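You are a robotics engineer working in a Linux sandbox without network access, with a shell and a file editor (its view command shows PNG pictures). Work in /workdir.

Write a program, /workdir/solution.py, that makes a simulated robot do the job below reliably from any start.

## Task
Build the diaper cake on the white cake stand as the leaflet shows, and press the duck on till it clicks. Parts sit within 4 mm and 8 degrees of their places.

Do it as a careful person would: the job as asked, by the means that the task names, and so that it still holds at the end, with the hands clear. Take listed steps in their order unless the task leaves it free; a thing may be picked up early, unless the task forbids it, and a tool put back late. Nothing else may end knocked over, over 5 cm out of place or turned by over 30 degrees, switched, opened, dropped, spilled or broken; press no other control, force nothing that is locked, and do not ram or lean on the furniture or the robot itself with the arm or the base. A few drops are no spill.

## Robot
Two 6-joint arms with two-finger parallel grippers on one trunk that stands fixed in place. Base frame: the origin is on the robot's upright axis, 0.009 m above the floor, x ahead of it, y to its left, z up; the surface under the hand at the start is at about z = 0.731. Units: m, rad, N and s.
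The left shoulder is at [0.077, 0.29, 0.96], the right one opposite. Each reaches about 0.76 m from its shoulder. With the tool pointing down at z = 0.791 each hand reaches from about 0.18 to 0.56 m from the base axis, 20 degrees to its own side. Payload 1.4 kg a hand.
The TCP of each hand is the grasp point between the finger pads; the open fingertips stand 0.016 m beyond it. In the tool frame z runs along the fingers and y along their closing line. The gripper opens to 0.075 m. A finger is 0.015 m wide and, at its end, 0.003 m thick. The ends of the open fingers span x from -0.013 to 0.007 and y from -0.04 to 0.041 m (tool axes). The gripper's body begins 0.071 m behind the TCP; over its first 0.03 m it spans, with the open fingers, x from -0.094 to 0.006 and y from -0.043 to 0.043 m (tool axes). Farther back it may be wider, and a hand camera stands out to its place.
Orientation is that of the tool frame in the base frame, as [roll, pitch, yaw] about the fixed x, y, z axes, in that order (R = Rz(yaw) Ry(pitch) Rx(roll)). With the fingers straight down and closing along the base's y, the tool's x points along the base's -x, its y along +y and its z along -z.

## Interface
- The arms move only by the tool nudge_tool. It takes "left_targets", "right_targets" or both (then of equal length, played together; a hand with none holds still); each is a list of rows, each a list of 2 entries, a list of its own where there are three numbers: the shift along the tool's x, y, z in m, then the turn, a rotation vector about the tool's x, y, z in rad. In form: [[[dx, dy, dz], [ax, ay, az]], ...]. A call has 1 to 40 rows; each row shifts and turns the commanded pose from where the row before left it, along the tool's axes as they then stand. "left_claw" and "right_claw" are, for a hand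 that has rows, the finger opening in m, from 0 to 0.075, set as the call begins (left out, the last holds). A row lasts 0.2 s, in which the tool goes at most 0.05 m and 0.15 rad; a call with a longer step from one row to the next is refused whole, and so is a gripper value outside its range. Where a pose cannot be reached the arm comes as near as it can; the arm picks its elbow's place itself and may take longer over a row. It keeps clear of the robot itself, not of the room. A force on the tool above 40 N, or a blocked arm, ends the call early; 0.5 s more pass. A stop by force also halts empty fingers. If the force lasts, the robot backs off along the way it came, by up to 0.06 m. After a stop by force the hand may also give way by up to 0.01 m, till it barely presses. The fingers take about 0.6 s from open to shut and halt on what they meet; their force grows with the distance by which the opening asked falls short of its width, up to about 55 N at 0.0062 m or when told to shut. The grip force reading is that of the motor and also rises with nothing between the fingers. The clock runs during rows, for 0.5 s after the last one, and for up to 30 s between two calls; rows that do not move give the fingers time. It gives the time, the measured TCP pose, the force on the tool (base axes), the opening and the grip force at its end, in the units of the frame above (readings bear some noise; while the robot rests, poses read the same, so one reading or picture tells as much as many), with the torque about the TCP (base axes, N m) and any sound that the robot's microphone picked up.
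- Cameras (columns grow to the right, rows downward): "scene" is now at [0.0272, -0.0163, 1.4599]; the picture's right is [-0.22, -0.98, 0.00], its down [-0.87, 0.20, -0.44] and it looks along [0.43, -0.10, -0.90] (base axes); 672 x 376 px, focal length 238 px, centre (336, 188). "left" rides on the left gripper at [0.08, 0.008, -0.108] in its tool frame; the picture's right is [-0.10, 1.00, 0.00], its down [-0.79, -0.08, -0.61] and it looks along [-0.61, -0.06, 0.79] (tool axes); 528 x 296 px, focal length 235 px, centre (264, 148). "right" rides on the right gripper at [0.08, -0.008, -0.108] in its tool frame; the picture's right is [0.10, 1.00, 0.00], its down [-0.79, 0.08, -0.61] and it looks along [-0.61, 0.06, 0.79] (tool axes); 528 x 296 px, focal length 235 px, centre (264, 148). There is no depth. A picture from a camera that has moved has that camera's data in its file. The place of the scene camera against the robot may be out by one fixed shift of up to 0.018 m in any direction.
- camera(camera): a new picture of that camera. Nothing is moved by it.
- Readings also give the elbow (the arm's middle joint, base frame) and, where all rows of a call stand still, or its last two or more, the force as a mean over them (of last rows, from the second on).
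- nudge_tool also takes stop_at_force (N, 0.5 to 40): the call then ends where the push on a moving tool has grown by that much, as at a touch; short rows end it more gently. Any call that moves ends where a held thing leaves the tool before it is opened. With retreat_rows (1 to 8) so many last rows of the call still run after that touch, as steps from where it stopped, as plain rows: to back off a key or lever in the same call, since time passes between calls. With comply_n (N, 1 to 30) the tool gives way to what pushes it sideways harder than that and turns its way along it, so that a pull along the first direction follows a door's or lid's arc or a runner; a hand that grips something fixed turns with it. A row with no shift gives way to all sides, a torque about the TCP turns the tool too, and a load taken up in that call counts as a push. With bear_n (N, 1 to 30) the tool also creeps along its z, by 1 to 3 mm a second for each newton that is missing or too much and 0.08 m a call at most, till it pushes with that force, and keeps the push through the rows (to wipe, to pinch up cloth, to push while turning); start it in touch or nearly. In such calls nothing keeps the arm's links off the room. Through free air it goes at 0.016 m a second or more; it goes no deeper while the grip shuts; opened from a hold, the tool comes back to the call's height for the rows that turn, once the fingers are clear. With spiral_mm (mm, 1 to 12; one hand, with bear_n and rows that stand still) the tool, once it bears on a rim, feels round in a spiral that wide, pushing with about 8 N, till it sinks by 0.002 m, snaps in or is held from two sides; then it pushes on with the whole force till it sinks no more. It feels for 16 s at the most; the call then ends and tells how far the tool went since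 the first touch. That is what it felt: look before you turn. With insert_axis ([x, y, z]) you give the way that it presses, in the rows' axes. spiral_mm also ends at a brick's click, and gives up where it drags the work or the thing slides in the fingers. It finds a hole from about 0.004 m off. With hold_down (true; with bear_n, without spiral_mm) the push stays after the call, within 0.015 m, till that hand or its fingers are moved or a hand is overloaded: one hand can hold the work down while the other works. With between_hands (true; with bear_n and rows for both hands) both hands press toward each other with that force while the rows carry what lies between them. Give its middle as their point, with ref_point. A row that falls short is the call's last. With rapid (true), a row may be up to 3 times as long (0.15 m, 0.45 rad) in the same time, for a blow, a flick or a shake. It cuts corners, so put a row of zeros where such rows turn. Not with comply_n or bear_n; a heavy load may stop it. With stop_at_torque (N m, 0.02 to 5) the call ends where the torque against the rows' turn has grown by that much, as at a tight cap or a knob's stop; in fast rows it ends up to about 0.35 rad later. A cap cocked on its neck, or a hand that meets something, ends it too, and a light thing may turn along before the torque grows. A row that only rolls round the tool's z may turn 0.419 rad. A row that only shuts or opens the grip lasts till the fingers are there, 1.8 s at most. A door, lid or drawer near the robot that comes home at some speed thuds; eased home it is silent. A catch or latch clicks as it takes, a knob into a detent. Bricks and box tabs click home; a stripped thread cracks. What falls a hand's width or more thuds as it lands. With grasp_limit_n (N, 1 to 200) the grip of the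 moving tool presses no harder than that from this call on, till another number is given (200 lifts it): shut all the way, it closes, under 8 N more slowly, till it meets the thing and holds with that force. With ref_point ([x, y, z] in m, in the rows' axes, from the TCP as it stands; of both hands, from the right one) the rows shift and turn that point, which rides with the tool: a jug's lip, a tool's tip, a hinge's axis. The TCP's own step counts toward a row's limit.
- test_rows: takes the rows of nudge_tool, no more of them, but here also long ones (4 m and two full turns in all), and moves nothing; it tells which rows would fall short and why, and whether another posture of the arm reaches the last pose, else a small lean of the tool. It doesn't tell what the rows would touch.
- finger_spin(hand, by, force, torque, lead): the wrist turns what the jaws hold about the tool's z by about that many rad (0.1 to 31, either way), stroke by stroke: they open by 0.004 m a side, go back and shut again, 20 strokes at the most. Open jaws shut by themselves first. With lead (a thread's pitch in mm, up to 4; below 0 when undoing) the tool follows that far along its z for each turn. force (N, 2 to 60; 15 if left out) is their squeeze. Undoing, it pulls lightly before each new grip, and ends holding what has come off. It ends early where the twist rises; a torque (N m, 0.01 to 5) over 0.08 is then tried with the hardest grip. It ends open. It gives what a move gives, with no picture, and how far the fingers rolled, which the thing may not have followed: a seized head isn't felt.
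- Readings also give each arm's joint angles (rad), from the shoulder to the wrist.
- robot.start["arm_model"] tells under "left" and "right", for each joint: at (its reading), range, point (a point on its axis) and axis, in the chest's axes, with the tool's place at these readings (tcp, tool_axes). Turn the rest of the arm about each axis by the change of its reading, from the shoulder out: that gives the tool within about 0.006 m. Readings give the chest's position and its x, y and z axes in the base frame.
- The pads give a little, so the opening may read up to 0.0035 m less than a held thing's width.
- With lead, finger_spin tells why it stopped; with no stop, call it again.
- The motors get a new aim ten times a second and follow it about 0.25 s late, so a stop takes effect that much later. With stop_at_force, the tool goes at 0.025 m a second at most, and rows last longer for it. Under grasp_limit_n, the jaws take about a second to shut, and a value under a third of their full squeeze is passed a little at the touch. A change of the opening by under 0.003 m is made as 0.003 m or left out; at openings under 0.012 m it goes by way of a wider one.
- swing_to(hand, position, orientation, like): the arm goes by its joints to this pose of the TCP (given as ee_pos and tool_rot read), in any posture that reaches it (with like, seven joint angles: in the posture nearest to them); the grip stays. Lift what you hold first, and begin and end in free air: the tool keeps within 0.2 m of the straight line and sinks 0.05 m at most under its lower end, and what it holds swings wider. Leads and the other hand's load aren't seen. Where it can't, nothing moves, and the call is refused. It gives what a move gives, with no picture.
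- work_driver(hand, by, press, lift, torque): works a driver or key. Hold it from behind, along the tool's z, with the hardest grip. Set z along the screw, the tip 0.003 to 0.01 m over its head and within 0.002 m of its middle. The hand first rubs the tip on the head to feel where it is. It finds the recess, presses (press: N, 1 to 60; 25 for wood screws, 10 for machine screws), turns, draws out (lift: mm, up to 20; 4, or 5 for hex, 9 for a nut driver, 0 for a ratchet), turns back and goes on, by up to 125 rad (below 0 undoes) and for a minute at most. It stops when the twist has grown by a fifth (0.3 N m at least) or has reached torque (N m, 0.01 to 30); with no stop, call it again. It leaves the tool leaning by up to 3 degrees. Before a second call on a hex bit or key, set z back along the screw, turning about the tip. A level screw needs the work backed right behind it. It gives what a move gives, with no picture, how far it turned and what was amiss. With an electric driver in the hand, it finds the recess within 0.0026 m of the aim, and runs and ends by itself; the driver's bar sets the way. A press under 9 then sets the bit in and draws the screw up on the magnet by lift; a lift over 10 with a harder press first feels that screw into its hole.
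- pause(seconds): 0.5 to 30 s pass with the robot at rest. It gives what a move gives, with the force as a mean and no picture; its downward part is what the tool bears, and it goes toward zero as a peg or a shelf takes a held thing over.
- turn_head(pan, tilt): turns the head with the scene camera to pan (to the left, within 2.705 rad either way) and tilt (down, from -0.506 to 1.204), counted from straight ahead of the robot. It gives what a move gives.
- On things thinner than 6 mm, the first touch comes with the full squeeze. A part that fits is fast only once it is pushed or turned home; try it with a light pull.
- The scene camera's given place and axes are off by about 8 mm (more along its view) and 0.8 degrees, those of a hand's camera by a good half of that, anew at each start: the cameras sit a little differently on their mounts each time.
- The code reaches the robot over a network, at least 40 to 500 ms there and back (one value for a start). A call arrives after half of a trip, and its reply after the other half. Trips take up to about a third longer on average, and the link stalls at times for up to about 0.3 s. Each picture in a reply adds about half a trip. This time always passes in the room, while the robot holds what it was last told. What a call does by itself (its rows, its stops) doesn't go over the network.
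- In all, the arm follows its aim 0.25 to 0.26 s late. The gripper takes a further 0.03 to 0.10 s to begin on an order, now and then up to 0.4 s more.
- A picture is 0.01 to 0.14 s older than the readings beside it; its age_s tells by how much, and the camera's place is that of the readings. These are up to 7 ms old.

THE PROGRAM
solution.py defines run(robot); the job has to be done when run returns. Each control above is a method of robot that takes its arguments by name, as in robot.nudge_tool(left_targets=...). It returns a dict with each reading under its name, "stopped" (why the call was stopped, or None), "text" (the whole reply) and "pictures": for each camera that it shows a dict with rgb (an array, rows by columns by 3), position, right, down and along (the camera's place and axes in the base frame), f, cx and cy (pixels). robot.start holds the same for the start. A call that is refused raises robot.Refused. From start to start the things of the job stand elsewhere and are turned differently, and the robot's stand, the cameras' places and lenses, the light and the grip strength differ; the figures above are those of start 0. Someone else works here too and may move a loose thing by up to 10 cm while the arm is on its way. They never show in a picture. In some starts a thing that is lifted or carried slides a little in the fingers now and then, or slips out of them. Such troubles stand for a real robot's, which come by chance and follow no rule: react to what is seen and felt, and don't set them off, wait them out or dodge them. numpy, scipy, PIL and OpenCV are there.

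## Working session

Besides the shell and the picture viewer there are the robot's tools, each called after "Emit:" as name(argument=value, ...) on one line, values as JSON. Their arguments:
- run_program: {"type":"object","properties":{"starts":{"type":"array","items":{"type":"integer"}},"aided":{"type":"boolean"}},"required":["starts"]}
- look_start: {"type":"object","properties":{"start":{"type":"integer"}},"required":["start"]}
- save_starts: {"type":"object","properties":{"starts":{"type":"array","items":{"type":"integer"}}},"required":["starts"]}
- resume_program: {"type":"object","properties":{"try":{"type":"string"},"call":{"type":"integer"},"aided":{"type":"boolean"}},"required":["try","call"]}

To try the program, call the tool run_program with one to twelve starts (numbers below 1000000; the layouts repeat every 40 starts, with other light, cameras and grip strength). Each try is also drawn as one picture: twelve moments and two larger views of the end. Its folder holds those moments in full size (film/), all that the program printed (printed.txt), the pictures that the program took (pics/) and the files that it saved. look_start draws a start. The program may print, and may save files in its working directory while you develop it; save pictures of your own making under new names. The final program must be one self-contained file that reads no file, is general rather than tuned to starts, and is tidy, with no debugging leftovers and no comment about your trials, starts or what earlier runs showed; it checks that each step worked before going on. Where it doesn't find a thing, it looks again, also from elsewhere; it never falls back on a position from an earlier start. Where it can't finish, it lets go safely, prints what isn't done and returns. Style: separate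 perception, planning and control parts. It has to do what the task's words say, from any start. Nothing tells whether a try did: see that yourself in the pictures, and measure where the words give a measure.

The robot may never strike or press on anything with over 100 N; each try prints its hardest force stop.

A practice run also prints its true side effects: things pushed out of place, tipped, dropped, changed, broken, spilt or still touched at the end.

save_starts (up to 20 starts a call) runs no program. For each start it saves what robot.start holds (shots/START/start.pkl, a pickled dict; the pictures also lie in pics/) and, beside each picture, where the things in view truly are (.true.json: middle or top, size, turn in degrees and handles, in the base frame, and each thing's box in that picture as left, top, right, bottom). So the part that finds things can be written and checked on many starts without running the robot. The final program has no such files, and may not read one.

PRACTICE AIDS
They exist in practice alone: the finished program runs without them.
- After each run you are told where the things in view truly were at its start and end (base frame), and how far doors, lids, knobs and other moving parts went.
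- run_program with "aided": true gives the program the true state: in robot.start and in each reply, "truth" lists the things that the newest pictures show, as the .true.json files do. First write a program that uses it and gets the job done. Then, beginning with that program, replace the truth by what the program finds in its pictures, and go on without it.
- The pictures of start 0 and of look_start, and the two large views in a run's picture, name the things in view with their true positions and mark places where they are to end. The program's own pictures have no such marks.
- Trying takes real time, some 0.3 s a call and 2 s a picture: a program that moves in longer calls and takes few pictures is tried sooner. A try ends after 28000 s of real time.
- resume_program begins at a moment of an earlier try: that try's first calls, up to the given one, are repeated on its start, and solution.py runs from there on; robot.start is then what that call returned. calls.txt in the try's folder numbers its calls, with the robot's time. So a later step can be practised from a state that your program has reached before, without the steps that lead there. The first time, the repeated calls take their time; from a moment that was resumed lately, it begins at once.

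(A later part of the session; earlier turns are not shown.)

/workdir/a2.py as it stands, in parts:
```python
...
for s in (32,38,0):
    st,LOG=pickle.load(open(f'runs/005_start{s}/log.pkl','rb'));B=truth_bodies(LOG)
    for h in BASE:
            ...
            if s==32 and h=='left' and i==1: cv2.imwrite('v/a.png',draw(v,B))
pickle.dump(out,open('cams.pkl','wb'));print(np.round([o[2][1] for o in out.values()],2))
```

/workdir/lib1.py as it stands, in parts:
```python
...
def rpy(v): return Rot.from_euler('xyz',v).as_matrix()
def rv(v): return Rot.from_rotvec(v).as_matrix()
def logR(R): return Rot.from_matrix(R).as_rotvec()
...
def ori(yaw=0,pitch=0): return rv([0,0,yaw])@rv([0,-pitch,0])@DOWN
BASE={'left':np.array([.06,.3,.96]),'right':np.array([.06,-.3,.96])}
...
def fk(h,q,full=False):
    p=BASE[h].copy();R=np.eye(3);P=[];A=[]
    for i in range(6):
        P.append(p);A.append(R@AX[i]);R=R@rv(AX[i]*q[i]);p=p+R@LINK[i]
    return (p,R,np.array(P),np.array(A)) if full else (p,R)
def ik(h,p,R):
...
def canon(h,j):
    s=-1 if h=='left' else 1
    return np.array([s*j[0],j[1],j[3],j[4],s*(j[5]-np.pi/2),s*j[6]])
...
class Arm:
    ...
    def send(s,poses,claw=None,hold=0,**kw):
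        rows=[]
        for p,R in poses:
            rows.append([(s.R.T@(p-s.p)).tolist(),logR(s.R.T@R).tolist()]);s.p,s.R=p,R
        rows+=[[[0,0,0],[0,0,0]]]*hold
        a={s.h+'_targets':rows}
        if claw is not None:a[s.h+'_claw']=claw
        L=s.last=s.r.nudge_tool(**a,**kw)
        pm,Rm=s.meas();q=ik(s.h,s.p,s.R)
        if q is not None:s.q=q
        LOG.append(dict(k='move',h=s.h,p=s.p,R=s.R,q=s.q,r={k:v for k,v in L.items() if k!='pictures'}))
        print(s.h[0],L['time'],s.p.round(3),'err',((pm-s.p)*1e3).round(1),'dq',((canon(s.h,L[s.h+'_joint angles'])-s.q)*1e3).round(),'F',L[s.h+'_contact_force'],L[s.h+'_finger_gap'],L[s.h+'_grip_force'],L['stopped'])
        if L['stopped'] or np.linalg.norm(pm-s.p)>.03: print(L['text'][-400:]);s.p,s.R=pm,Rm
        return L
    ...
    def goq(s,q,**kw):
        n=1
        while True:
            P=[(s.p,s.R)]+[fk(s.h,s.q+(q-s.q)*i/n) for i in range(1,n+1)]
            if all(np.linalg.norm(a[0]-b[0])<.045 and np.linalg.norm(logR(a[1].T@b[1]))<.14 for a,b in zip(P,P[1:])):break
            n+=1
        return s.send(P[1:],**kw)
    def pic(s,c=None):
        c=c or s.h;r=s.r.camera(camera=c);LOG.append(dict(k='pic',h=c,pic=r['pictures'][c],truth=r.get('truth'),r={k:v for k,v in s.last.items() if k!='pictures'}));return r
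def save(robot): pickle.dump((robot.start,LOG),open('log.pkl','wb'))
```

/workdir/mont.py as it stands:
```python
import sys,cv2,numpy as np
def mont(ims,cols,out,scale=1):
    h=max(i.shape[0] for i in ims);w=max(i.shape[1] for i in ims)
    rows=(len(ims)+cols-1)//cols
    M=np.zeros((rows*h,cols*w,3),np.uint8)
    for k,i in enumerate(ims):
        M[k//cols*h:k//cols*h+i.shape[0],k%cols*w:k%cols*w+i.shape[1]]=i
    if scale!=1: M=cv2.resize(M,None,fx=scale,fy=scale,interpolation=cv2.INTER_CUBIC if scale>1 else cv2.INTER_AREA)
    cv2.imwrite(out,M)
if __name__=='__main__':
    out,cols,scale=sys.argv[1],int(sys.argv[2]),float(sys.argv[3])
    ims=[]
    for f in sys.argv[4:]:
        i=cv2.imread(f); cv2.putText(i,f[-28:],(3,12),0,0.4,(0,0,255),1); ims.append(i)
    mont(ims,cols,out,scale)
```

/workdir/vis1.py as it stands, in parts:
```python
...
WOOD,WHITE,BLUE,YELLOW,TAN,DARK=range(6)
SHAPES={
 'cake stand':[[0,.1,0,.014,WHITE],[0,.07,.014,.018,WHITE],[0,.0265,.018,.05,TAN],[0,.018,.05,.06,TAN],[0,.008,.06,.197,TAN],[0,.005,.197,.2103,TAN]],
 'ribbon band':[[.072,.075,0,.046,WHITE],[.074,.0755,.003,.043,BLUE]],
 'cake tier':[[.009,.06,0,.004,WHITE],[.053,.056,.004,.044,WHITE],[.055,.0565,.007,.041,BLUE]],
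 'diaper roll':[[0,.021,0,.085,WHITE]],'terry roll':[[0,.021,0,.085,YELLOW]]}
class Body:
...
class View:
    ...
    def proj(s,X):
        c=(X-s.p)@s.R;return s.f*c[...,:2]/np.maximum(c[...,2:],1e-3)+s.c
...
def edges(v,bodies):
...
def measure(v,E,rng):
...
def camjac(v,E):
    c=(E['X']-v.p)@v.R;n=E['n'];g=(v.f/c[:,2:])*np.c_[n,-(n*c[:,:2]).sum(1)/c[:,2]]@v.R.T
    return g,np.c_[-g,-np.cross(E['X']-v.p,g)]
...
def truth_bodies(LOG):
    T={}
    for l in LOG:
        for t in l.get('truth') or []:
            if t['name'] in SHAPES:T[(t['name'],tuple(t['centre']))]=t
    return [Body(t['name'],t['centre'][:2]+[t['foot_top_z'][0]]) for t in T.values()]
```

View /workdir/v/a.png

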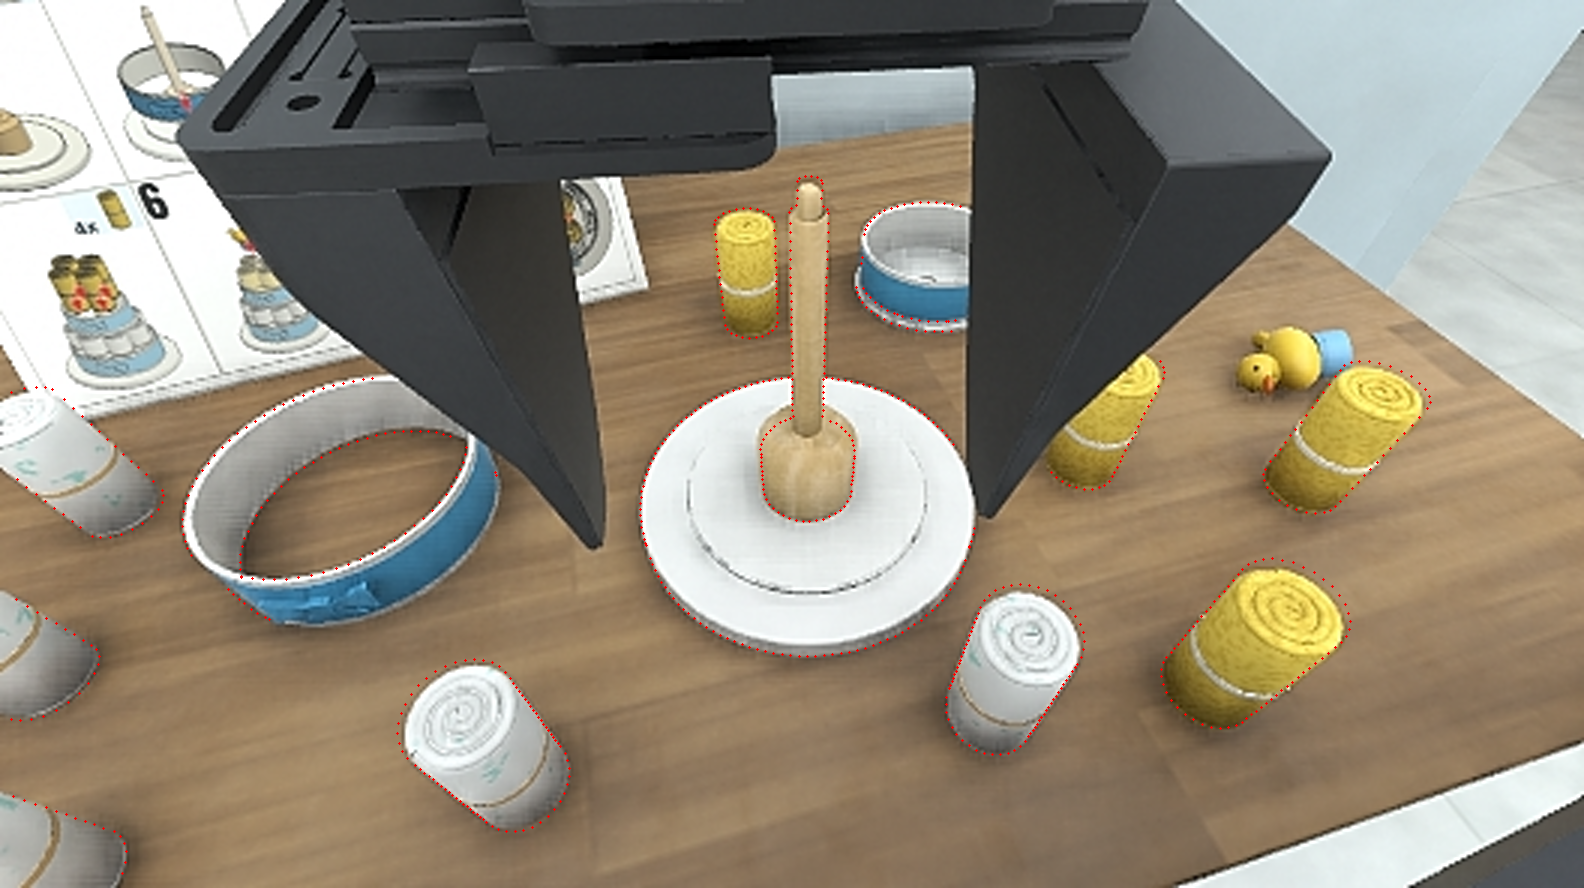

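```bash
cd /workdir; cat > a3.py <<'E'
from vis1 import *
import vis1,scipy.sparse as sp,scipy.sparse.linalg as spl
cams=pickle.load(open('cams.pkl','rb'))
SHAPES['diaper roll']=[[0,.021,0,.081,WHITE]];SHAPES['terry roll']=[[0,.021,0,.081,YELLOW]]
V={};BB={}
for s in (32,38,0):
    st,LOG=pickle.load(open(f'runs/005_start{s}/log.pkl','rb'));BB[s]=truth_bodies(LOG)
    for h in BASE:
        for i,l in enumerate([l for l in LOG if l['k']=='pic' and l['h']==h][3:]):
            v=View(l['pic']);v.p,v.R,_=cams[s,h,i];V[s,h,i]=v
for rng in (4,3):
    idx={};rows=[];cols=[];vals=[];T=[];n=0;cnt={}
    def add(key,r,val):
        j=idx.setdefault(key,len(idx));rows.append(r);cols.append(np.full(len(r),j));vals.append(val);cnt[key]=cnt.get(key,0)+len(r)
    for (s,h,i),v in V.items():
        B=BB[s];E=edges(v,B);t,ok=measure(v,E,rng);E={k:x[ok] for k,x in E.items()};t=t[ok];g,J=camjac(v,E);r=n+np.arange(len(t));n+=len(t);T.append(t)
        for k in range(6):add(('cam',s,h,i,k),r,J[:,k]*(.02 if k<3 else .1))
        x=(E['u']-v.c);rad=(x*E['n']).sum(1)
        add(('f',s,h),r,rad*.01);add(('k1',s,h),r,rad*(x*x).sum(1)/v.f**2*.01);add(('cx',s,h),r,E['n'][:,0]);add(('cy',s,h),r,E['n'][:,1])
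        for bi,b in enumerate(B):
            m=E['b']==bi
            for k in range(2):add(('xy',s,bi,k),r[m],g[m,k]*.0001)
            for e in set(E['i'][m]):
                mm=m&(E['i']==e);L=E['L'][mm]
                add(('dim',b.name,e//5,e%5,'r'),r[mm],(g[mm,:2]*L[:,:2]).sum(1)/np.hypot(L[:,0],L[:,1])*.001)
                if e%5!=4 and abs(L[0,2])>1e-6:add(('dim',b.name,e//5,e%5,'z'),r[mm],g[mm,2]*.001)
    A=sp.csr_matrix((np.concatenate(vals),(np.concatenate(rows),np.concatenate(cols))));t=np.concatenate(T);x=np.zeros(A.shape[1])
    for sc in (3,2,1,1,.7,.7):
        w=1/(1+((t-A@x)/sc)**2)**2;x=spl.spsolve((A.T@sp.diags(w)@A+.3*sp.eye(len(x))).tocsc(),A.T@(w*t))
    print('med',np.median(abs(t-A@x)))
    for (s,h,i),v in V.items():
        d=np.array([x[idx['cam',s,h,i,k]] for k in range(6)]);v.p=v.p+d[:3]*.02;v.R=rv(d[3:]*.1)@v.R
for s in BB:
    for h in BASE:print(s,h,[(k,round(float(x[idx[k,s,h]]),2)) for k in('f','k1','cx','cy')])
for k in sorted(k for k in idx if k[0]=='dim' and cnt[k]>100):
    tb=SHAPES[k[1]][k[2]];base=[tb[1],tb[1],tb[0],tb[0],tb[1]][k[3]] if k[4]=='r' else [tb[2],tb[3],tb[2],tb[3]][k[3]]
    print(k[1],int(k[2]),['ob','ot','ib','it','side'][k[3]],k[4],cnt[k],round(base*1e3+x[idx[k]],1),end=' | ')
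pickle.dump({k:(v.p,v.R,0) for k,v in V.items()},open('cams2.pkl','wb'))
E
time python3 a3.py
```

```text
med 0.1572155712589175
med 0.15618336380212816
32 left [('f', -0.04), ('k1', 0.09), ('cx', 0.15), ('cy', 0.42)]
32 right [('f', -0.03), ('k1', -0.05), ('cx', -0.39), ('cy', 0.43)]
38 left [('f', -0.21), ('k1', -0.05), ('cx', -0.02), ('cy', 0.62)]
38 right [('f', 0.08), ('k1', -0.01), ('cx', -0.47), ('cy', 0.66)]
0 left [('f', 0.11), ('k1', 0.04), ('cx', 0.2), ('cy', 0.47)]
0 right [('f', 0.12), ('k1', 0.01), ('cx', 0.04), ('cy', 0.5)]
cake stand 0 ob r 5366 99.1 | cake stand 0 ot r 9844 99.9 | cake stand 0 ot z 9844 13.6 | cake stand 0 side r 312 99.9 | cake stand 2 ob r 2491 27.3 | cake stand 2 ob z 2491 19.4 | cake stand 2 ot r 1887 26.8 | cake stand 2 ot z 1887 59.3 | cake stand 2 side r 1806 27.6 | cake stand 3 ot r 430 23.2 | cake stand 3 ot z 430 65.1 | cake stand 4 ot r 431 7.8 | cake stand 4 ot z 431 196.4 | cake stand 4 side r 5040 8.0 | cake stand 5 ot r 497 3.7 | cake stand 5 ot z 497 209.1 | cake stand 5 side r 425 4.9 | cake tier 0 ob r 2257 60.1 | cake tier 0 ot r 141 60.4 | cake tier 0 ot z 141 3.0 | cake tier 0 ib r 104 9.5 | cake tier 1 ot r 2457 56.8 | cake tier 1 ot z 2457 42.8 | cake tier 2 ob r 1992 56.4 | cake tier 2 ob z 1992 6.1 | cake tier 2 side r 382 56.8 | diaper roll 0 ob r 3235 20.2 | diaper roll 0 ot r 5107 20.4 | diaper roll 0 ot z 5107 82.7 | diaper roll 0 side r 11228 21.1 | ribbon band 0 ot r 2860 75.6 | ribbon band 0 ot z 2860 46.0 | ribbon band 0 ib r 2426 72.3 | ribbon band 0 it r 1149 72.0 | ribbon band 0 it z 1149 45.4 | ribbon band 1 ob r 354 75.9 | ribbon band 1 ob z 354 3.1 | ribbon band 1 side r 358 76.0 | terry roll 0 ob r 2897 19.3 | terry roll 0 ot r 2469 20.2 | terry roll 0 ot z 2469 82.5 | terry roll 0 side r 5426 20.8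 | 
real	0m6.252s
user	0m5.364s
sys	0m0.956s
```

```bash
cd /workdir; cat > a4.py <<'E'
from vis1 import *
cams=pickle.load(open('cams2.pkl','rb'))
def torque(P,A,p,R):
    C=[(P[1]+P[2])/2,(P[2]+P[3])/2,(P[3]+P[4])/2,p+R@[-.044,0,-.15],p+R@[-.025,0,-.09]];m=[1.4,1.,.45,.4,.8];first=[1,2,3,4,5]
    return np.array([sum(A[i]@np.cross(c-P[i],[0,0,-9.81*mm]) for c,mm,f in zip(C,m,first) if f>=i) for i in range(6)])
D={}
for s in (32,38,0):
    st,LOG=pickle.load(open(f'runs/005_start{s}/log.pkl','rb'))
    for h in BASE:
        L=[l for l in LOG if l['k']=='pic' and l['h']==h];rows=[]
        for i,l in enumerate(L[3:]):
            v=View(l['pic']);pc,Rc,_=cams[s,h,i];q=canon(h,l['r'][h+'_joint angles']);qp=canon(h,L[i+2]['r'][h+'_joint angles'])
            p,R,P,A=fk(h,q,True);dR=Rc@v.R0.T;y=np.r_[pc+dR@(p-v.p0)-p,logR(dR)]
            J=np.c_[np.cross(A,p-P),A].T;tq=torque(P,A,p,R);Z=np.zeros((3,3))
            F=dict(off=J,base=np.r_[np.eye(3),Z],tilt=np.c_[np.cross(np.eye(3)[:2],p-P[0]),np.eye(3)[:2]].T,mount=np.block([[R,Z],[Z,R]]),flex=(J*tq)[:,1:],dirn=J*np.sign(q-qp),gsign=(J*np.tanh(tq/.05))[:,3:],gain=J*q,wrot=np.r_[Z,np.eye(3)],sin=np.c_[J*np.sin(q),J*np.cos(q)])
            rows.append((y,F,q,tq,J,np.sign(q-qp)))
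        D[s,h]=rows
W=np.array([1,1,1,.15,.15,.15])*1e3
def fit(rows,keys):
    A=np.vstack([np.hstack([r[1][k] for k in keys])*W[:,None] for r in rows]);y=np.concatenate([r[0]*W for r in rows])
    x=np.linalg.solve(A.T@A+np.eye(A.shape[1])*(.3/.02)**2,A.T@y);return x,((y-A@x).reshape(-1,6))
if __name__=='__main__':
  for keys in (['mount'],['off','mount'],['off','mount','base','tilt'],['off','mount','flex'],['off','mount','dirn'],['off','mount','gsign'],['off','mount','gain'],['off','mount','flex','dirn'],['off','mount','flex','gsign'],['off','mount','flex','dirn','gsign'],['off','mount','flex','dirn','gsign','base','tilt'],['off','mount','flex','dirn','gsign','gain']):
    print(np.round([np.sqrt((fit(r,keys)[1]**2).mean()) for r in D.values()],2),keys)
  for k,r in D.items():
    x,res=fit(r,['off','mount','flex','dirn','gsign']);print(k,(x*1e3).round(1),res.std(0).round(2))
E
python3 a4.py
```

```text
[1.69 0.62 2.55 1.33 0.94 1.32] ['mount']
[0.51 0.49 0.58 0.65 0.66 0.56] ['off', 'mount']
[0.31 0.37 0.33 0.3  0.32 0.3 ] ['off', 'mount', 'base', 'tilt']
[0.48 0.46 0.53 0.59 0.58 0.53] ['off', 'mount', 'flex']
[0.46 0.38 0.49 0.56 0.61 0.52] ['off', 'mount', 'dirn']
[0.51 0.48 0.57 0.64 0.65 0.55] ['off', 'mount', 'gsign']
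[0.47 0.46 0.51 0.6  0.6  0.54] ['off', 'mount', 'gain']
[0.44 0.35 0.46 0.53 0.56 0.49] ['off', 'mount', 'flex', 'dirn']
[0.48 0.45 0.52 0.59 0.58 0.53] ['off', 'mount', 'flex', 'gsign']
[0.44 0.35 0.45 0.53 0.56 0.49] ['off', 'mount', 'flex', 'dirn', 'gsign']
[0.2  0.17 0.21 0.17 0.22 0.18] ['off', 'mount', 'flex', 'dirn', 'gsign', 'base', 'tilt']
[0.42 0.34 0.43 0.53 0.54 0.47] ['off', 'mount', 'flex', 'dirn', 'gsign', 'gain']
(32, 'left') [ 10.5   7.2 -11.5  12.1  19.4   5.1  -3.6   1.9   2.6  -1.8   4.3   5.   -0.    2.1   4.4  -3.   -0.2  -1.9  -0.2   0.2   0.1  -0.9  -1.3   1.3   0.8  -3.6] [0.38 0.44 0.78 0.31 0.21 0.22]
(32, 'right') [ 3.2 -2.8 25.  -2.7  0.7  4.8  1.1 -0.1 -7.4  9.9 -6.3  4.8  0.2 -4.4  5.7 13.   0.2 -2.6  0.4  0.1 -0.7 -1.8 -1.3  0.5  0.6  3.4] [0.33 0.34 0.64 0.2  0.25 0.1 ]
(38, 'left') [ -4.1   9.9 -23.9  14.7 -36.  -27.1  -3.4  -0.8  -0.2  -0.7 -10.8 -27.1  -0.2   4.3   2.6 -13.3   0.1  -2.4   0.4   0.3  -0.1  -0.5  -1.8   0.8   2.5   1.4] [0.42 0.46 0.76 0.35 0.27 0.19]
(38, 'right') [ -5.8  11.5 -23.4   4.5 -22.1 -32.3   2.1  -4.5   1.8  14.8   1.7 -32.1  -0.4   5.4  -0.7 -11.6  -0.   -2.2  -0.4   0.8   0.3  -2.7  -1.7  -3.4   0.   -0.7] [0.42 0.31 1.08 0.27 0.33 0.28]
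(0, 'left') [ -3.9  -3.8  55.6  -7.2  -8.1 -15.   -5.9  -1.1   4.5  -7.9   2.3 -15.   -0.2  -7.9  15.1   8.5   0.2  -0.8   0.4  -1.1  -0.4  -0.2  -0.8  -0.5   2.    3.5] [0.38 0.33 1.18 0.27 0.25 0.3 ]
(0, 'right') [ -4.1  -7.5  44.1 -17.8 -15.3  11.    4.5  -0.7   1.1   8.9   1.1  11.    0.1  -3.9   8.4   3.2  -0.2  -2.1   0.4  -0.1   0.2  -0.4  -1.    0.3   1.7  -4.7] [0.5  0.29 0.89 0.41 0.2  0.34]
```

```bash
cd /workdir; cat > a5.py <<'E'
from a4 import *
for keys in (['off','mount','base'],['off','mount','tilt'],['off','mount','base','dirn'],['off','mount','base','dirn','tilt'],['off','mount','base','dirn','flex'],['off','mount','base','dirn','gsign'],['off','mount','base','dirn','flex','tilt'],['off','mount','base','dirn','flex','gain']):
    print(np.round([np.sqrt((fit(r,keys)[1]**2).mean()) for r in D.values()],2),keys)
for k,r in D.items():
    x,res=fit(r,['off','mount','base','dirn','flex']);x=(x*1e3).round(1);print(k,'off',x[:6],'mount',x[6:12],'base',x[12:15],'\n   dir',x[15:21],'flex',x[21:],res.std(0).round(2))
print(np.array([r[3] for r in D[0,'left']])[:5])
E
python3 a5.py; cat > a6.py <<'E'
from vis1 import *
import mont
st,LOG=pickle.load(open(f'runs/005_start32/log.pkl','rb'))
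ims=[]
for h in BASE:
  for l in [l for l in LOG if l['k']=='pic' and l['h']==h][:3:2]:
    v=View(l['pic']);p,R=np.array(l['r'][h+'_ee_pos']),rpy(l['r'][h+'_tool_rot']);g=l['r'][h+'_finger_gap']
    print(h,g,R.T@(v.p-p),logR(R.T@v.R))
    k=3;im=cv2.resize((255*(v.rgb[...,::-1]/255)**.6).astype(np.uint8),None,fx=k,fy=k,interpolation=cv2.INTER_CUBIC)
    for sg in (1,-1):
        for X in ([0,0,0],[0,0,.016],[.007,0,-.071]):
            u=v.proj(p+R@(np.array(X)+[0,sg*g/2,0]));cv2.circle(im,tuple(np.round((u+.5)*k-.5).astype(int)),3,(0,0,255),-1)
    ims.append(im[::-1,::-1][:600,150:1400])
mont.mont(ims,2,'v/a.png',.75)
E
python3 a6.py
```

```text
[0.45 0.45 0.45 0.57 0.61 0.52] ['off', 'mount', 'base']
[0.42 0.45 0.51 0.35 0.39 0.49] ['off', 'mount', 'tilt']
[0.41 0.32 0.39 0.5  0.58 0.48] ['off', 'mount', 'base', 'dirn']
[0.24 0.21 0.23 0.19 0.24 0.22] ['off', 'mount', 'base', 'dirn', 'tilt']
[0.4  0.32 0.39 0.5  0.56 0.47] ['off', 'mount', 'base', 'dirn', 'flex']
[0.41 0.32 0.39 0.5  0.58 0.47] ['off', 'mount', 'base', 'dirn', 'gsign']
[0.21 0.18 0.22 0.17 0.22 0.18] ['off', 'mount', 'base', 'dirn', 'flex', 'tilt']
[0.38 0.32 0.38 0.49 0.54 0.45] ['off', 'mount', 'base', 'dirn', 'flex', 'gain']
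(32, 'left') off [ 5.7 -0.9 16.6 12.3 19.9  2.8] mount [-2.8  0.9  2.6 -3.8  4.2  2.8] base [3.3 0.5 0.2] 
   dir [-1.5 -0.8 -0.5 -0.1 -0.8 -1.1] flex [ 0.3 -1.8  8.   5.9  0. ] [0.27 0.33 0.77 0.25 0.19 0.22]
(32, 'right') off [ 0.4  3.3 -2.5  6.2  0.3  3.4] mount [ 0.3 -0.6 -8.3  9.  -5.4  3.5] base [-1.9 -0.1 -3.3] 
   dir [-2.8  0.4  0.2 -0.5 -2.  -1.4] flex [-0.1 -1.7  2.1  3.5  0.3] [0.23 0.23 0.66 0.2  0.19 0.1 ]
(38, 'left') off [ -8.9   1.3  -6.   21.3 -35.4 -29.3] mount [ -2.5  -2.1  -0.8  -3.3 -10.5 -29.2] base [ 3.9  0.6 -1.6] 
   dir [-1.9 -0.4 -0.5 -0.3 -0.8 -1.4] flex [0.3 1.1 3.3 0.4 0.1] [0.28 0.29 0.78 0.21 0.23 0.16]
(38, 'right') off [ -9.5   3.4 -14.5  11.3 -21.6 -34.1] mount [  2.9  -5.    0.7  13.5   1.5 -33.9] base [ 1.1  3.2 -3.3] 
   dir [-2.4 -0.3  0.6  0.2 -2.3 -1.8] flex [ 0.   3.1 -0.9 -3.9  0.1] [0.31 0.32 1.05 0.26 0.21 0.28]
(0, 'left') off [ -1.7   0.6  34.   -0.9  -8.8 -14.1] mount [ -6.4  -0.6   3.5  -6.8   3.1 -14. ] base [-1.6 -0.2 -2.6] 
   dir [-1.   0.6 -0.8 -0.3 -0.5 -1. ] flex [-0.3 -5.7 11.6 11.6  0.1] [0.4  0.27 1.18 0.28 0.22 0.29]
(0, 'right') off [ -1.6   1.    8.6 -12.6 -15.5  12.3] mount [ 3.7 -0.3  1.1  9.   0.9 12.3] base [-1.1 -2.1 -1.3] 
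   dir [-2.3  0.2  0.1 -0.  -0.7 -0.9] flex [-0.4  0.7  3.8  7.3 -0.3] [0.3  0.26 0.9  0.38 0.21 0.35]
[[ 0.      4.1979  5.7768  0.4906  0.0704  0.0012]
 [ 0.      8.4095  5.3126  0.0117 -0.0428 -0.0006]
 [ 0.      4.5974  5.7135  0.4396 -0.0826  0.0005]
 [ 0.      8.6101  5.3437  0.0898 -0.0127  0.0021]
 [ 0.      8.5711  5.3047  0.0724 -0.027  -0.001 ]]
left 0.0 [ 0.0791  0.007  -0.1087] [-0.4964 -0.5482  1.6017]
left 0.075 [ 0.079   0.0071 -0.1088] [-0.4954 -0.5492  1.6011]
right 0.0 [ 0.0787 -0.0075 -0.1076] [-0.5347 -0.4848  1.416 ]
right 0.075 [ 0.0788 -0.0074 -0.1077] [-0.5349 -0.4843  1.4149]
```

View /workdir/v/a.png

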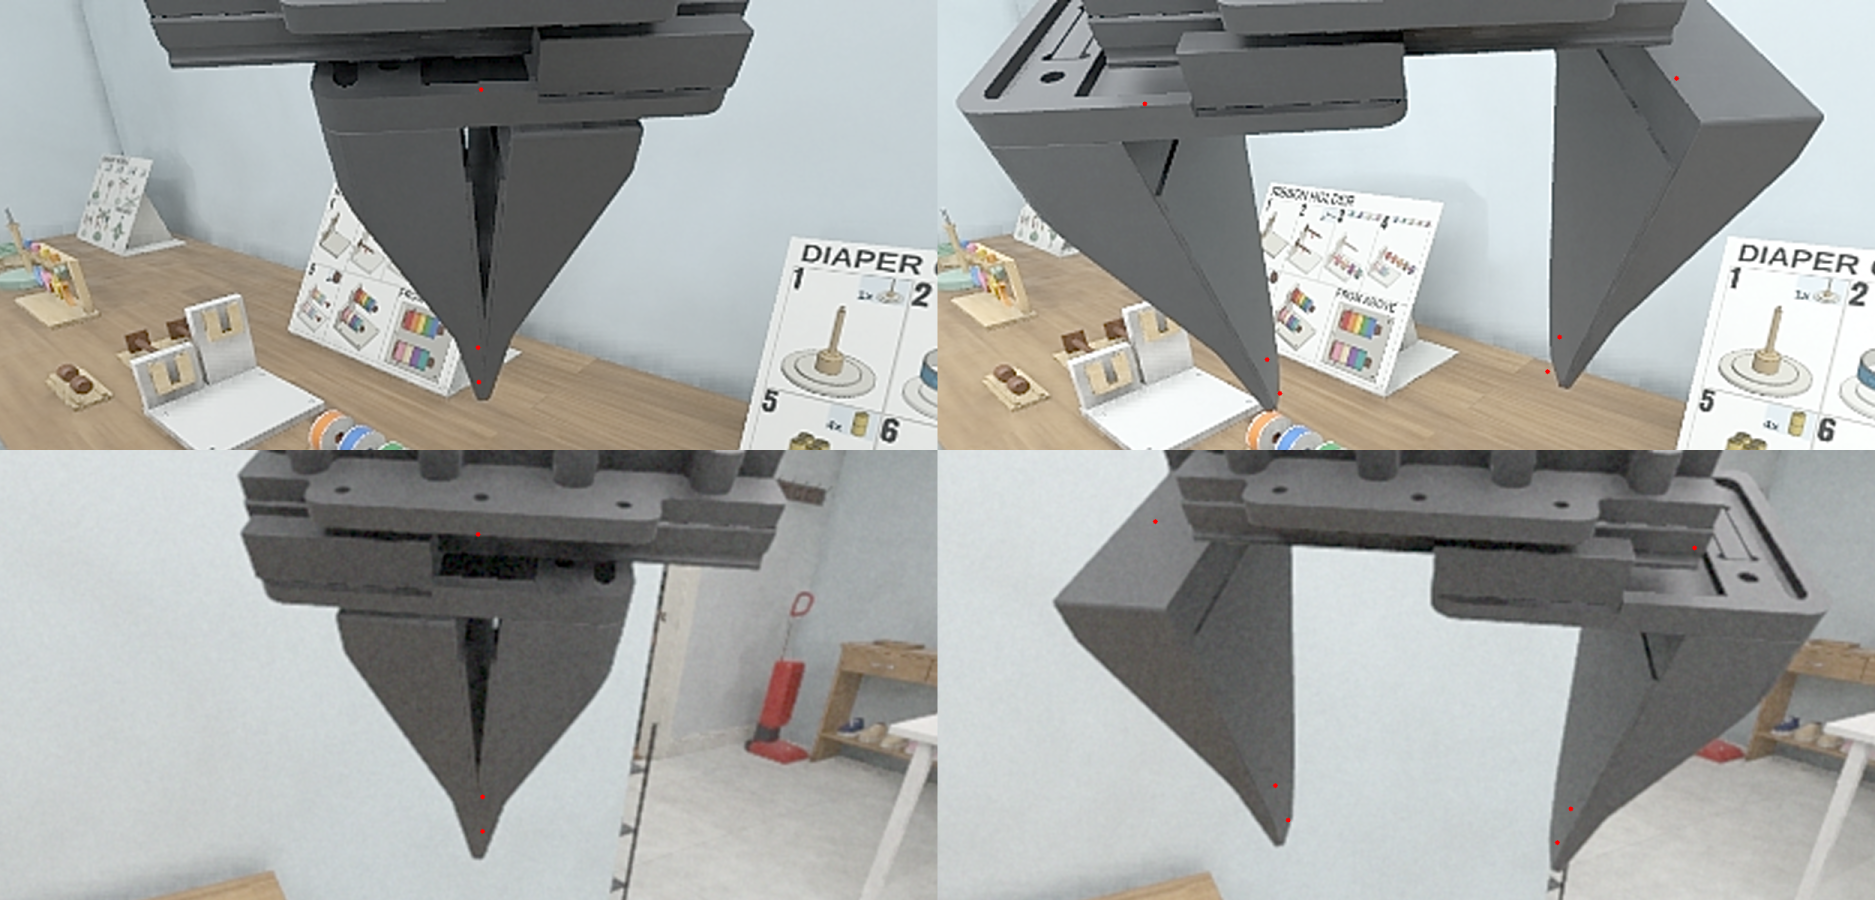

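```bash
cd /workdir; sed -i 's/^        print(s.h\[0\]/        if 0:print(s.h[0]/' lib1.py; python3 -c "
from lib1 import *
print(ik('left',np.array([.33,.10,1.16]),ori(-1.57,1.2)))
for y,p in ((0,0.3),(1.57,.3),(-1.2,.3),(.8,.3),(1.57,1.4),(0,1.2)): print(ik('right',np.array([.33,-.09,1.0]),ori(y,p)))
"
cat lib1.py > solution.py; cat >> solution.py <<'E'
def run(robot):
    L=Arm(robot,'left');R=Arm(robot,'right');rng=np.random.default_rng(0)
    L.goq(ik('left',np.array([.32,.09,1.16]),ori(-1.57,1.1)),claw=0)
    for y,p,P in ((0,0.4,[.33,-.07,.98]),(1.57,.4,[.31,-.07,.98]),(-1.2,0,[.3,-.14,.94]),(.8,.4,[.33,-.07,.98]),(1.57,1.57,[.31,-.02,1.02]),(0,1.57,[.42,-.04,1.04])):
        q=ik('right',np.array(P),ori(y,p))
        if q is None: print('no',y,p);continue
        R.goq(q,claw=.042,hold=2);L.send([],hold=1);L.pic();L.pic('scene')
    L.goq(np.array([.7,-.2,1.6,1.2,0,0]))
    a=R;q0=np.array([0,.4,1.3,1.0,.1,.2]);a.goq(q0)
    for mode in range(6):
        for k in range(10):
            q=q0+rng.normal(0,.02,6)
            offs={0:[.04,.02,0],1:[.04,.03,.02,.01,0],2:[.04,.04,0],3:[.03,-.025,.02,-.015,.012,-.01,.008,-.006,.004,0],4:[.04,.03,.02,.012,.006,.003,.001,0],5:[.05,0]}[mode]
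            a.goq(q+.025)
            a.send([fk(a.h,q+o) for o in offs],hold=1);LOG[-1]['mode']=mode
    save(robot)
E
```

```text
[-0.2221 -0.0404  1.4359  1.2291  1.1408  1.0118]
[0.674  0.1829 1.532  1.1896 0.1855 0.6519]
[ 0.6444  0.2033  1.5041  1.2502 -0.2384 -0.9035]
None
[ 0.6581  0.16    1.5636  1.1208 -0.0418 -0.1356]
[ 0.1961 -0.1186  2.344   0.0681 -1.3109 -0.7058]
[ 1.0132 -0.2882  2.3723  0.1205  0.9122  0.5264]
```

Emit:
run_program(starts=[32], aided=true)

```text
start 32: the program crashed; ended at 114 s after 89 calls; force stops 0; side effects: none; picture: runs/006_start32/film.png
truly, at the start (base frame, m): cake stand middle [0.434, -0.011, 0.841], turned -96.0 degrees; ribbon band middle [0.516, 0.244, 0.759], turned -98.0 degrees; cake tier middle [0.611, -0.184, 0.758], turned 5.0 degrees; diaper roll middle [0.283, -0.051, 0.778], turned -95.0 degrees; diaper roll middle [0.327, 0.17, 0.778], turned 27.0 degrees; diaper roll middle [0.278, 0.413, 0.778], turned -80.0 degrees; diaper roll middle [0.351, 0.359, 0.778], turned -75.0 degrees; diaper roll middle [0.339, 0.527, 0.778], turned -99.0 degrees; diaper roll middle [0.461, 0.397, 0.778], turned -124.0 degrees; terry roll middle [0.404, -0.187, 0.778], turned -144.0 degrees; terry roll middle [0.618, -0.032, 0.778], turned -39.0 degrees; terry roll middle [0.257, -0.16, 0.778], turned -120.0 degrees; terry roll middle [0.341, -0.305, 0.778], turned 71.0 degrees; duck topper middle [0.426, -0.368, 0.752], turned 150.0 degrees
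truly, at the end (base frame, m): cake stand middle [0.434, -0.011, 0.841], turned -96.0 degrees; ribbon band middle [0.516, 0.244, 0.759], turned -98.0 degrees; cake tier middle [0.611, -0.184, 0.758], turned 5.0 degrees; diaper roll middle [0.283, -0.051, 0.778], turned -95.0 degrees; diaper roll middle [0.327, 0.17, 0.778], turned 27.0 degrees; diaper roll middle [0.278, 0.413, 0.778], turned -80.0 degrees; diaper roll middle [0.351, 0.359, 0.778], turned -75.0 degrees; diaper roll middle [0.575, 0.39, 0.778], turned 159.0 degrees; diaper roll middle [0.339, 0.527, 0.778], turned -99.0 degrees; diaper roll middle [0.461, 0.397, 0.778], turned -124.0 degrees; terry roll middle [0.404, -0.187, 0.778], turned -144.0 degrees; terry roll middle [0.618, -0.032, 0.778], turned -39.0 degrees; terry roll middle [0.257, -0.16, 0.778], turned -120.0 degrees; terry roll middle [0.341, -0.305, 0.778], turned 71.0 degrees; duck topper middle [0.426, -0.368, 0.752], turned 150.0 degrees; wide purple spool middle [0.377, 0.676, 0.77], turned -4.0 degrees
Traceback (most recent call last):
  File "solution.py", line 79, in run
    a.send([fk(a.h,q+o) for o in offs],hold=1);LOG[-1]['mode']=mode
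    ~~~~~~^^^^^^^^^^^^^^^^^^^^^^^^^^^^^^^^^^^^
  File "solution.py", line 43, in send
    L=s.last=s.r.nudge_tool(**a,**kw)
             ~~~~~~~~~~~~~~^^^^^^^^^^
Refused: row 2 steps farther than a row can; nothing moved
```

```bash
cd /workdir; cat > a7.py <<'E'
from vis1 import *
import mont,glob
st,LOG=pickle.load(open(sorted(glob.glob('runs/*_start32/log.pkl'))[-1],'rb'))
for m in range(6):
    M=[l for l in LOG if l.get('mode')==m];Y=np.array([canon('right',l['r']['right_joint angles'])-l['q'] for l in M])*1e3;P=np.array([l['r']['right_ee_pos']-l['p'] for l in M])*1e3
    print(m,Y.mean(0).round(1),Y.std(0).round(1),P.mean(0).round(1),P.std(0).round(2))
P=[l['pic']['rgb'][::-1,::-1,::-1] for l in LOG if l['k']=='pic' and l['h']=='left']
mont.mont([(255*(p[40:,100:430]/255)**.6).astype(np.uint8) for p in P],3,'v/a.png',2)
E
python3 a7.py
```

```text
0 nan nan nan nan
1 nan nan nan nan
2 nan nan nan nan
3 nan nan nan nan
4 nan nan nan nan
5 nan nan nan nan/workdir/a7.py:6: RuntimeWarning: Mean of empty slice.
  print(m,Y.mean(0).round(1),Y.std(0).round(1),P.mean(0).round(1),P.std(0).round(2))
numpy/_core/_methods.py:144: RuntimeWarning: invalid value encountered in scalar divide
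  ret = ret.dtype.type(ret / rcount)
numpy/_core/_methods.py:222: RuntimeWarning: Degrees of freedom <= 0 for slice
  ret = _var(a, axis=axis, dtype=dtype, out=out, ddof=ddof,
numpy/_core/_methods.py:180: RuntimeWarning: invalid value encountered in divide
  arrmean = um.true_divide(arrmean, div, out=arrmean,
numpy/_core/_methods.py:214: RuntimeWarning: invalid value encountered in scalar divide
  ret = ret.dtype.type(ret / rcount)
```

View /workdir/v/a.png

```text
read_image /workdir/v/a.png failed: ret.returncode=1, ret.stderr=b'convert: the picture is 1980x4608 pixels; each side may be at most 4096\n'
```

```bash
cd /workdir; sed -i 's/3:\[.03,-.025,.02,-.015/3:[.018,-.015/; s/5:\[.05,0\]/5:[.025,0,-.005,0]/; s/(-1.2,0,\[.3,-.14,.94\])/(-.9,0.3,[.33,-.14,.96])/' solution.py
```

```text
(no output)
```

Emit:
run_program(starts=[32], aided=true)

```text
start 32: the program ran to its end; ended at 203 s after 147 calls; force stops 0; side effects: none; picture: runs/007_start32/film.png
truly, at the start (base frame, m): cake stand middle [0.434, -0.011, 0.841], turned -96.0 degrees; ribbon band middle [0.516, 0.244, 0.759], turned -98.0 degrees; cake tier middle [0.611, -0.184, 0.758], turned 5.0 degrees; diaper roll middle [0.283, -0.051, 0.778], turned -95.0 degrees; diaper roll middle [0.327, 0.17, 0.778], turned 27.0 degrees; diaper roll middle [0.278, 0.413, 0.778], turned -80.0 degrees; diaper roll middle [0.351, 0.359, 0.778], turned -75.0 degrees; diaper roll middle [0.339, 0.527, 0.778], turned -99.0 degrees; diaper roll middle [0.461, 0.397, 0.778], turned -124.0 degrees; terry roll middle [0.404, -0.187, 0.778], turned -144.0 degrees; terry roll middle [0.618, -0.032, 0.778], turned -39.0 degrees; terry roll middle [0.257, -0.16, 0.778], turned -120.0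 degrees; terry roll middle [0.341, -0.305, 0.778], turned 71.0 degrees; duck topper middle [0.426, -0.368, 0.752], turned 150.0 degrees
truly, at the end (base frame, m): cake stand middle [0.48, 0.046, 0.841], turned -96.0 degrees; ribbon band middle [0.516, 0.244, 0.759], turned -98.0 degrees; cake tier middle [0.611, -0.184, 0.758], turned 5.0 degrees; diaper roll middle [0.283, -0.051, 0.778], turned -95.0 degrees; diaper roll middle [0.327, 0.17, 0.778], turned 27.0 degrees; diaper roll middle [0.278, 0.413, 0.778], turned -80.0 degrees; diaper roll middle [0.351, 0.359, 0.778], turned -75.0 degrees; diaper roll middle [0.575, 0.39, 0.778], turned 159.0 degrees; diaper roll middle [0.339, 0.527, 0.778], turned -99.0 degrees; diaper roll middle [0.461, 0.397, 0.778], turned -124.0 degrees; terry roll middle [0.404, -0.187, 0.778], turned -144.0 degrees; terry roll middle [0.618, -0.032, 0.778], turned -39.0 degrees; terry roll middle [0.257, -0.16, 0.778], turned -120.0 degrees; terry roll middle [0.341, -0.305, 0.778], turned 71.0 degrees; duck topper middle [0.426, -0.368, 0.752], turned 150.0 degrees; wide purple spool middle [0.377, 0.676, 0.77], turned -4.0 degrees
```

```bash
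cd /workdir; python3 a7.py 2>&1 | tail
```

```text
0 [ 4.  16.5 14.8  5.3  7.3  7. ] [1.1 3.6 3.7 2.7 2.  1.6] [ -4.    0.8 -11.7] [0.71 0.33 1.03]
1 [ 4.2 15.1 14.   7.2  9.2  6.4] [1.2 2.5 3.5 2.4 2.2 2.4] [ -4.2   0.7 -11. ] [0.52 0.26 0.76]
2 [ 4.1 18.  14.3  7.3  6.9  7.5] [1.5 2.9 4.2 3.7 2.4 2.2] [ -4.2   1.  -12.2] [0.78 0.43 1.01]
3 [-0.4  5.   8.5 -0.3  0.8  1.8] [1.5 1.8 2.6 2.9 2.  1.6] [-1.6 -0.3 -4.8] [0.64 0.51 0.6 ]
4 [ 4.6 16.1 11.4  5.7  9.5  7.3] [1.  1.8 3.6 2.4 2.1 1.5] [ -3.2   0.9 -10.5] [1.02 0.3  1.47]
5 [ 1.8 10.8 11.8 -0.   4.8  5. ] [1.  1.7 2.7 2.3 2.8 1.6] [-2.   0.1 -8.2] [0.7  0.39 1.26]
```

View /workdir/v/a.png

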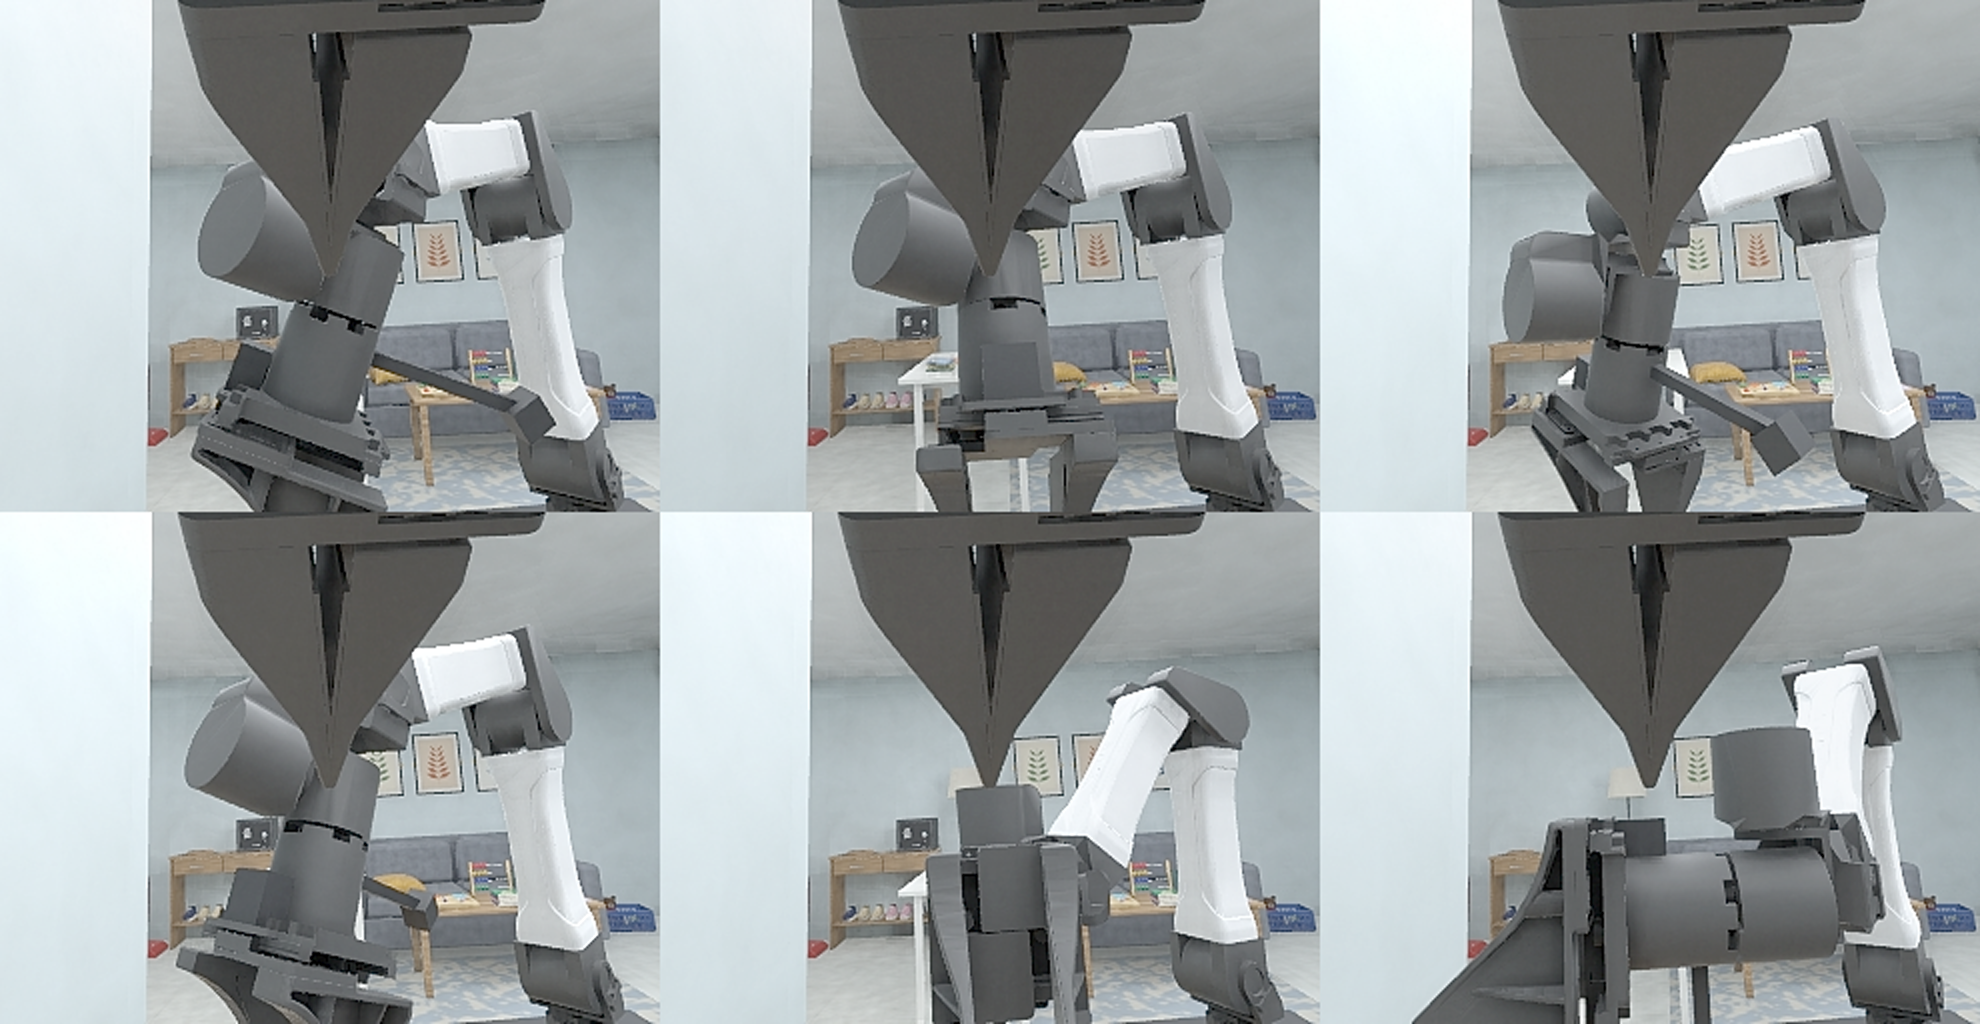

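```bash
cd /workdir; cat > body.py <<'E'
VIEWS=((0,1.57,[.36,-.07,1.10]),(1.57,1.57,[.30,-.05,1.12]),(1.57,.9,[.29,-.04,1.06]),(0,.8,[.33,-.07,1.06]),(.8,1.57,[.34,-.04,1.10]),(0,1.57,[.41,-.09,1.16]),(1.57,2.2,[.3,-.03,1.19]))
def run(robot):
    L=Arm(robot,'left');R=Arm(robot,'right')
    R.goq(np.array([0,-.2,1.6,1.2,0,0]))
    L.goq(ik('left',np.array([.30,.09,1.2]),ori(-1.57,.95)),claw=0)
    for y,p,P in VIEWS:
        q=ik('right',np.array(P),ori(y,p))
        if q is None: print('no',y,p);continue
        R.goq(q,claw=.042,hold=2);L.send([],hold=1);L.pic()
    L.goq(np.array([.7,-.2,1.6,1.2,0,0]));R.goq(np.array([-.3,-.2,1.6,.7,0,0]));L.goq(np.array([0,-.2,1.6,.7,0,0]))
    for a in (L,R):
        for g in (0,.02,.04,.06,.075): a.send([],claw=g,hold=5);a.pic();LOG[-1]['fing']=1
    save(robot)
E
cat lib1.py body.py > solution.py; python3 -c "
from solution import *
print(ik('left',np.array([.30,.09,1.2]),ori(-1.57,.95)))
for y,p,P in VIEWS: print(ik('right',np.array(P),ori(y,p)))
st,LOG=pickle.load(open('runs/005_start0/log.pkl','rb'))
for l in [l for l in LOG if l['k']=='move' and l['h']=='right'][3:16]: print(((canon('right',l['r']['right_joint angles'])-l['q'])*1e3).round(),l['q'].round(2),l['r']['text'].split('head pan')[1][22:])
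"
```

```text
None
[ 1.0441 -0.2692  2.3624 -0.5208  1.0441  0.0014]
[ 0.3359 -0.3407  2.3291 -0.4152 -1.2341 -0.0023]
[ 0.5994 -0.1294  1.7958  0.8566 -0.7029 -0.7374]
[ 0.9031 -0.0563  1.6829  0.9474  0.5984  0.7237]
[ 0.7087 -0.4949  2.4979 -0.4314 -0.0913 -0.0001]
[ 0.852  -0.2564  2.1116 -0.2832  0.852   0.0009]
None
[ 4.  1. -0.  4.  2.  0.] [-0.7 -0.2  1.6  1.2 -0.  -0. ] 
[ 6. -3. -3. -7. -6.  6.] [ 0.83 -0.02  1.67  1.32  0.22  0.9 ] 
[-28.   2. -21.  -5. -21. -25.] [1.48 0.05 1.69 1.34 0.45 1.43] 
[-39.  14. -12.   5. -18. -22.] [ 1.15 -0.7   2.22  1.04  0.31  0.42] 
[-22.  10.   2.  -9.  -5.  -8.] [ 0.79 -0.38  2.03  1.07  0.12  0.27] 
[-19.  13.  -8.   2.   7.  -7.] [ 0.59 -0.13  1.88  1.26 -0.09 -0.57] 
[-14.  10.  -7.  15.   7.  -8.] [ 0.4   0.15  1.62  1.15 -0.2  -0.72] 
[-25.   5.  -2.  -2. -12. -21.] [0.77 0.4  1.35 1.37 0.05 1.01] 
[-42.   6.  -8.   6. -27. -22.] [ 1.22 -0.46  2.13  1.08  0.42  0.78] 
[-25.  10.   6. -16.  -1.  -9.] [ 0.54 -0.07  1.83  1.13  0.    0.02] 
[-15.  10.  -2.  -6.   2.  -4.] [ 0.37  0.03  1.72  1.39  0.   -1.19] 
[-29.  -2.   6.  10. -22. -22.] [0.88 0.07 1.64 1.15 0.3  0.8 ] 
[-12.  29.  -8.  -2.   0.  -4.] [ 0.45 -0.01  1.66  1.32 -0.15 -0.69] 
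```

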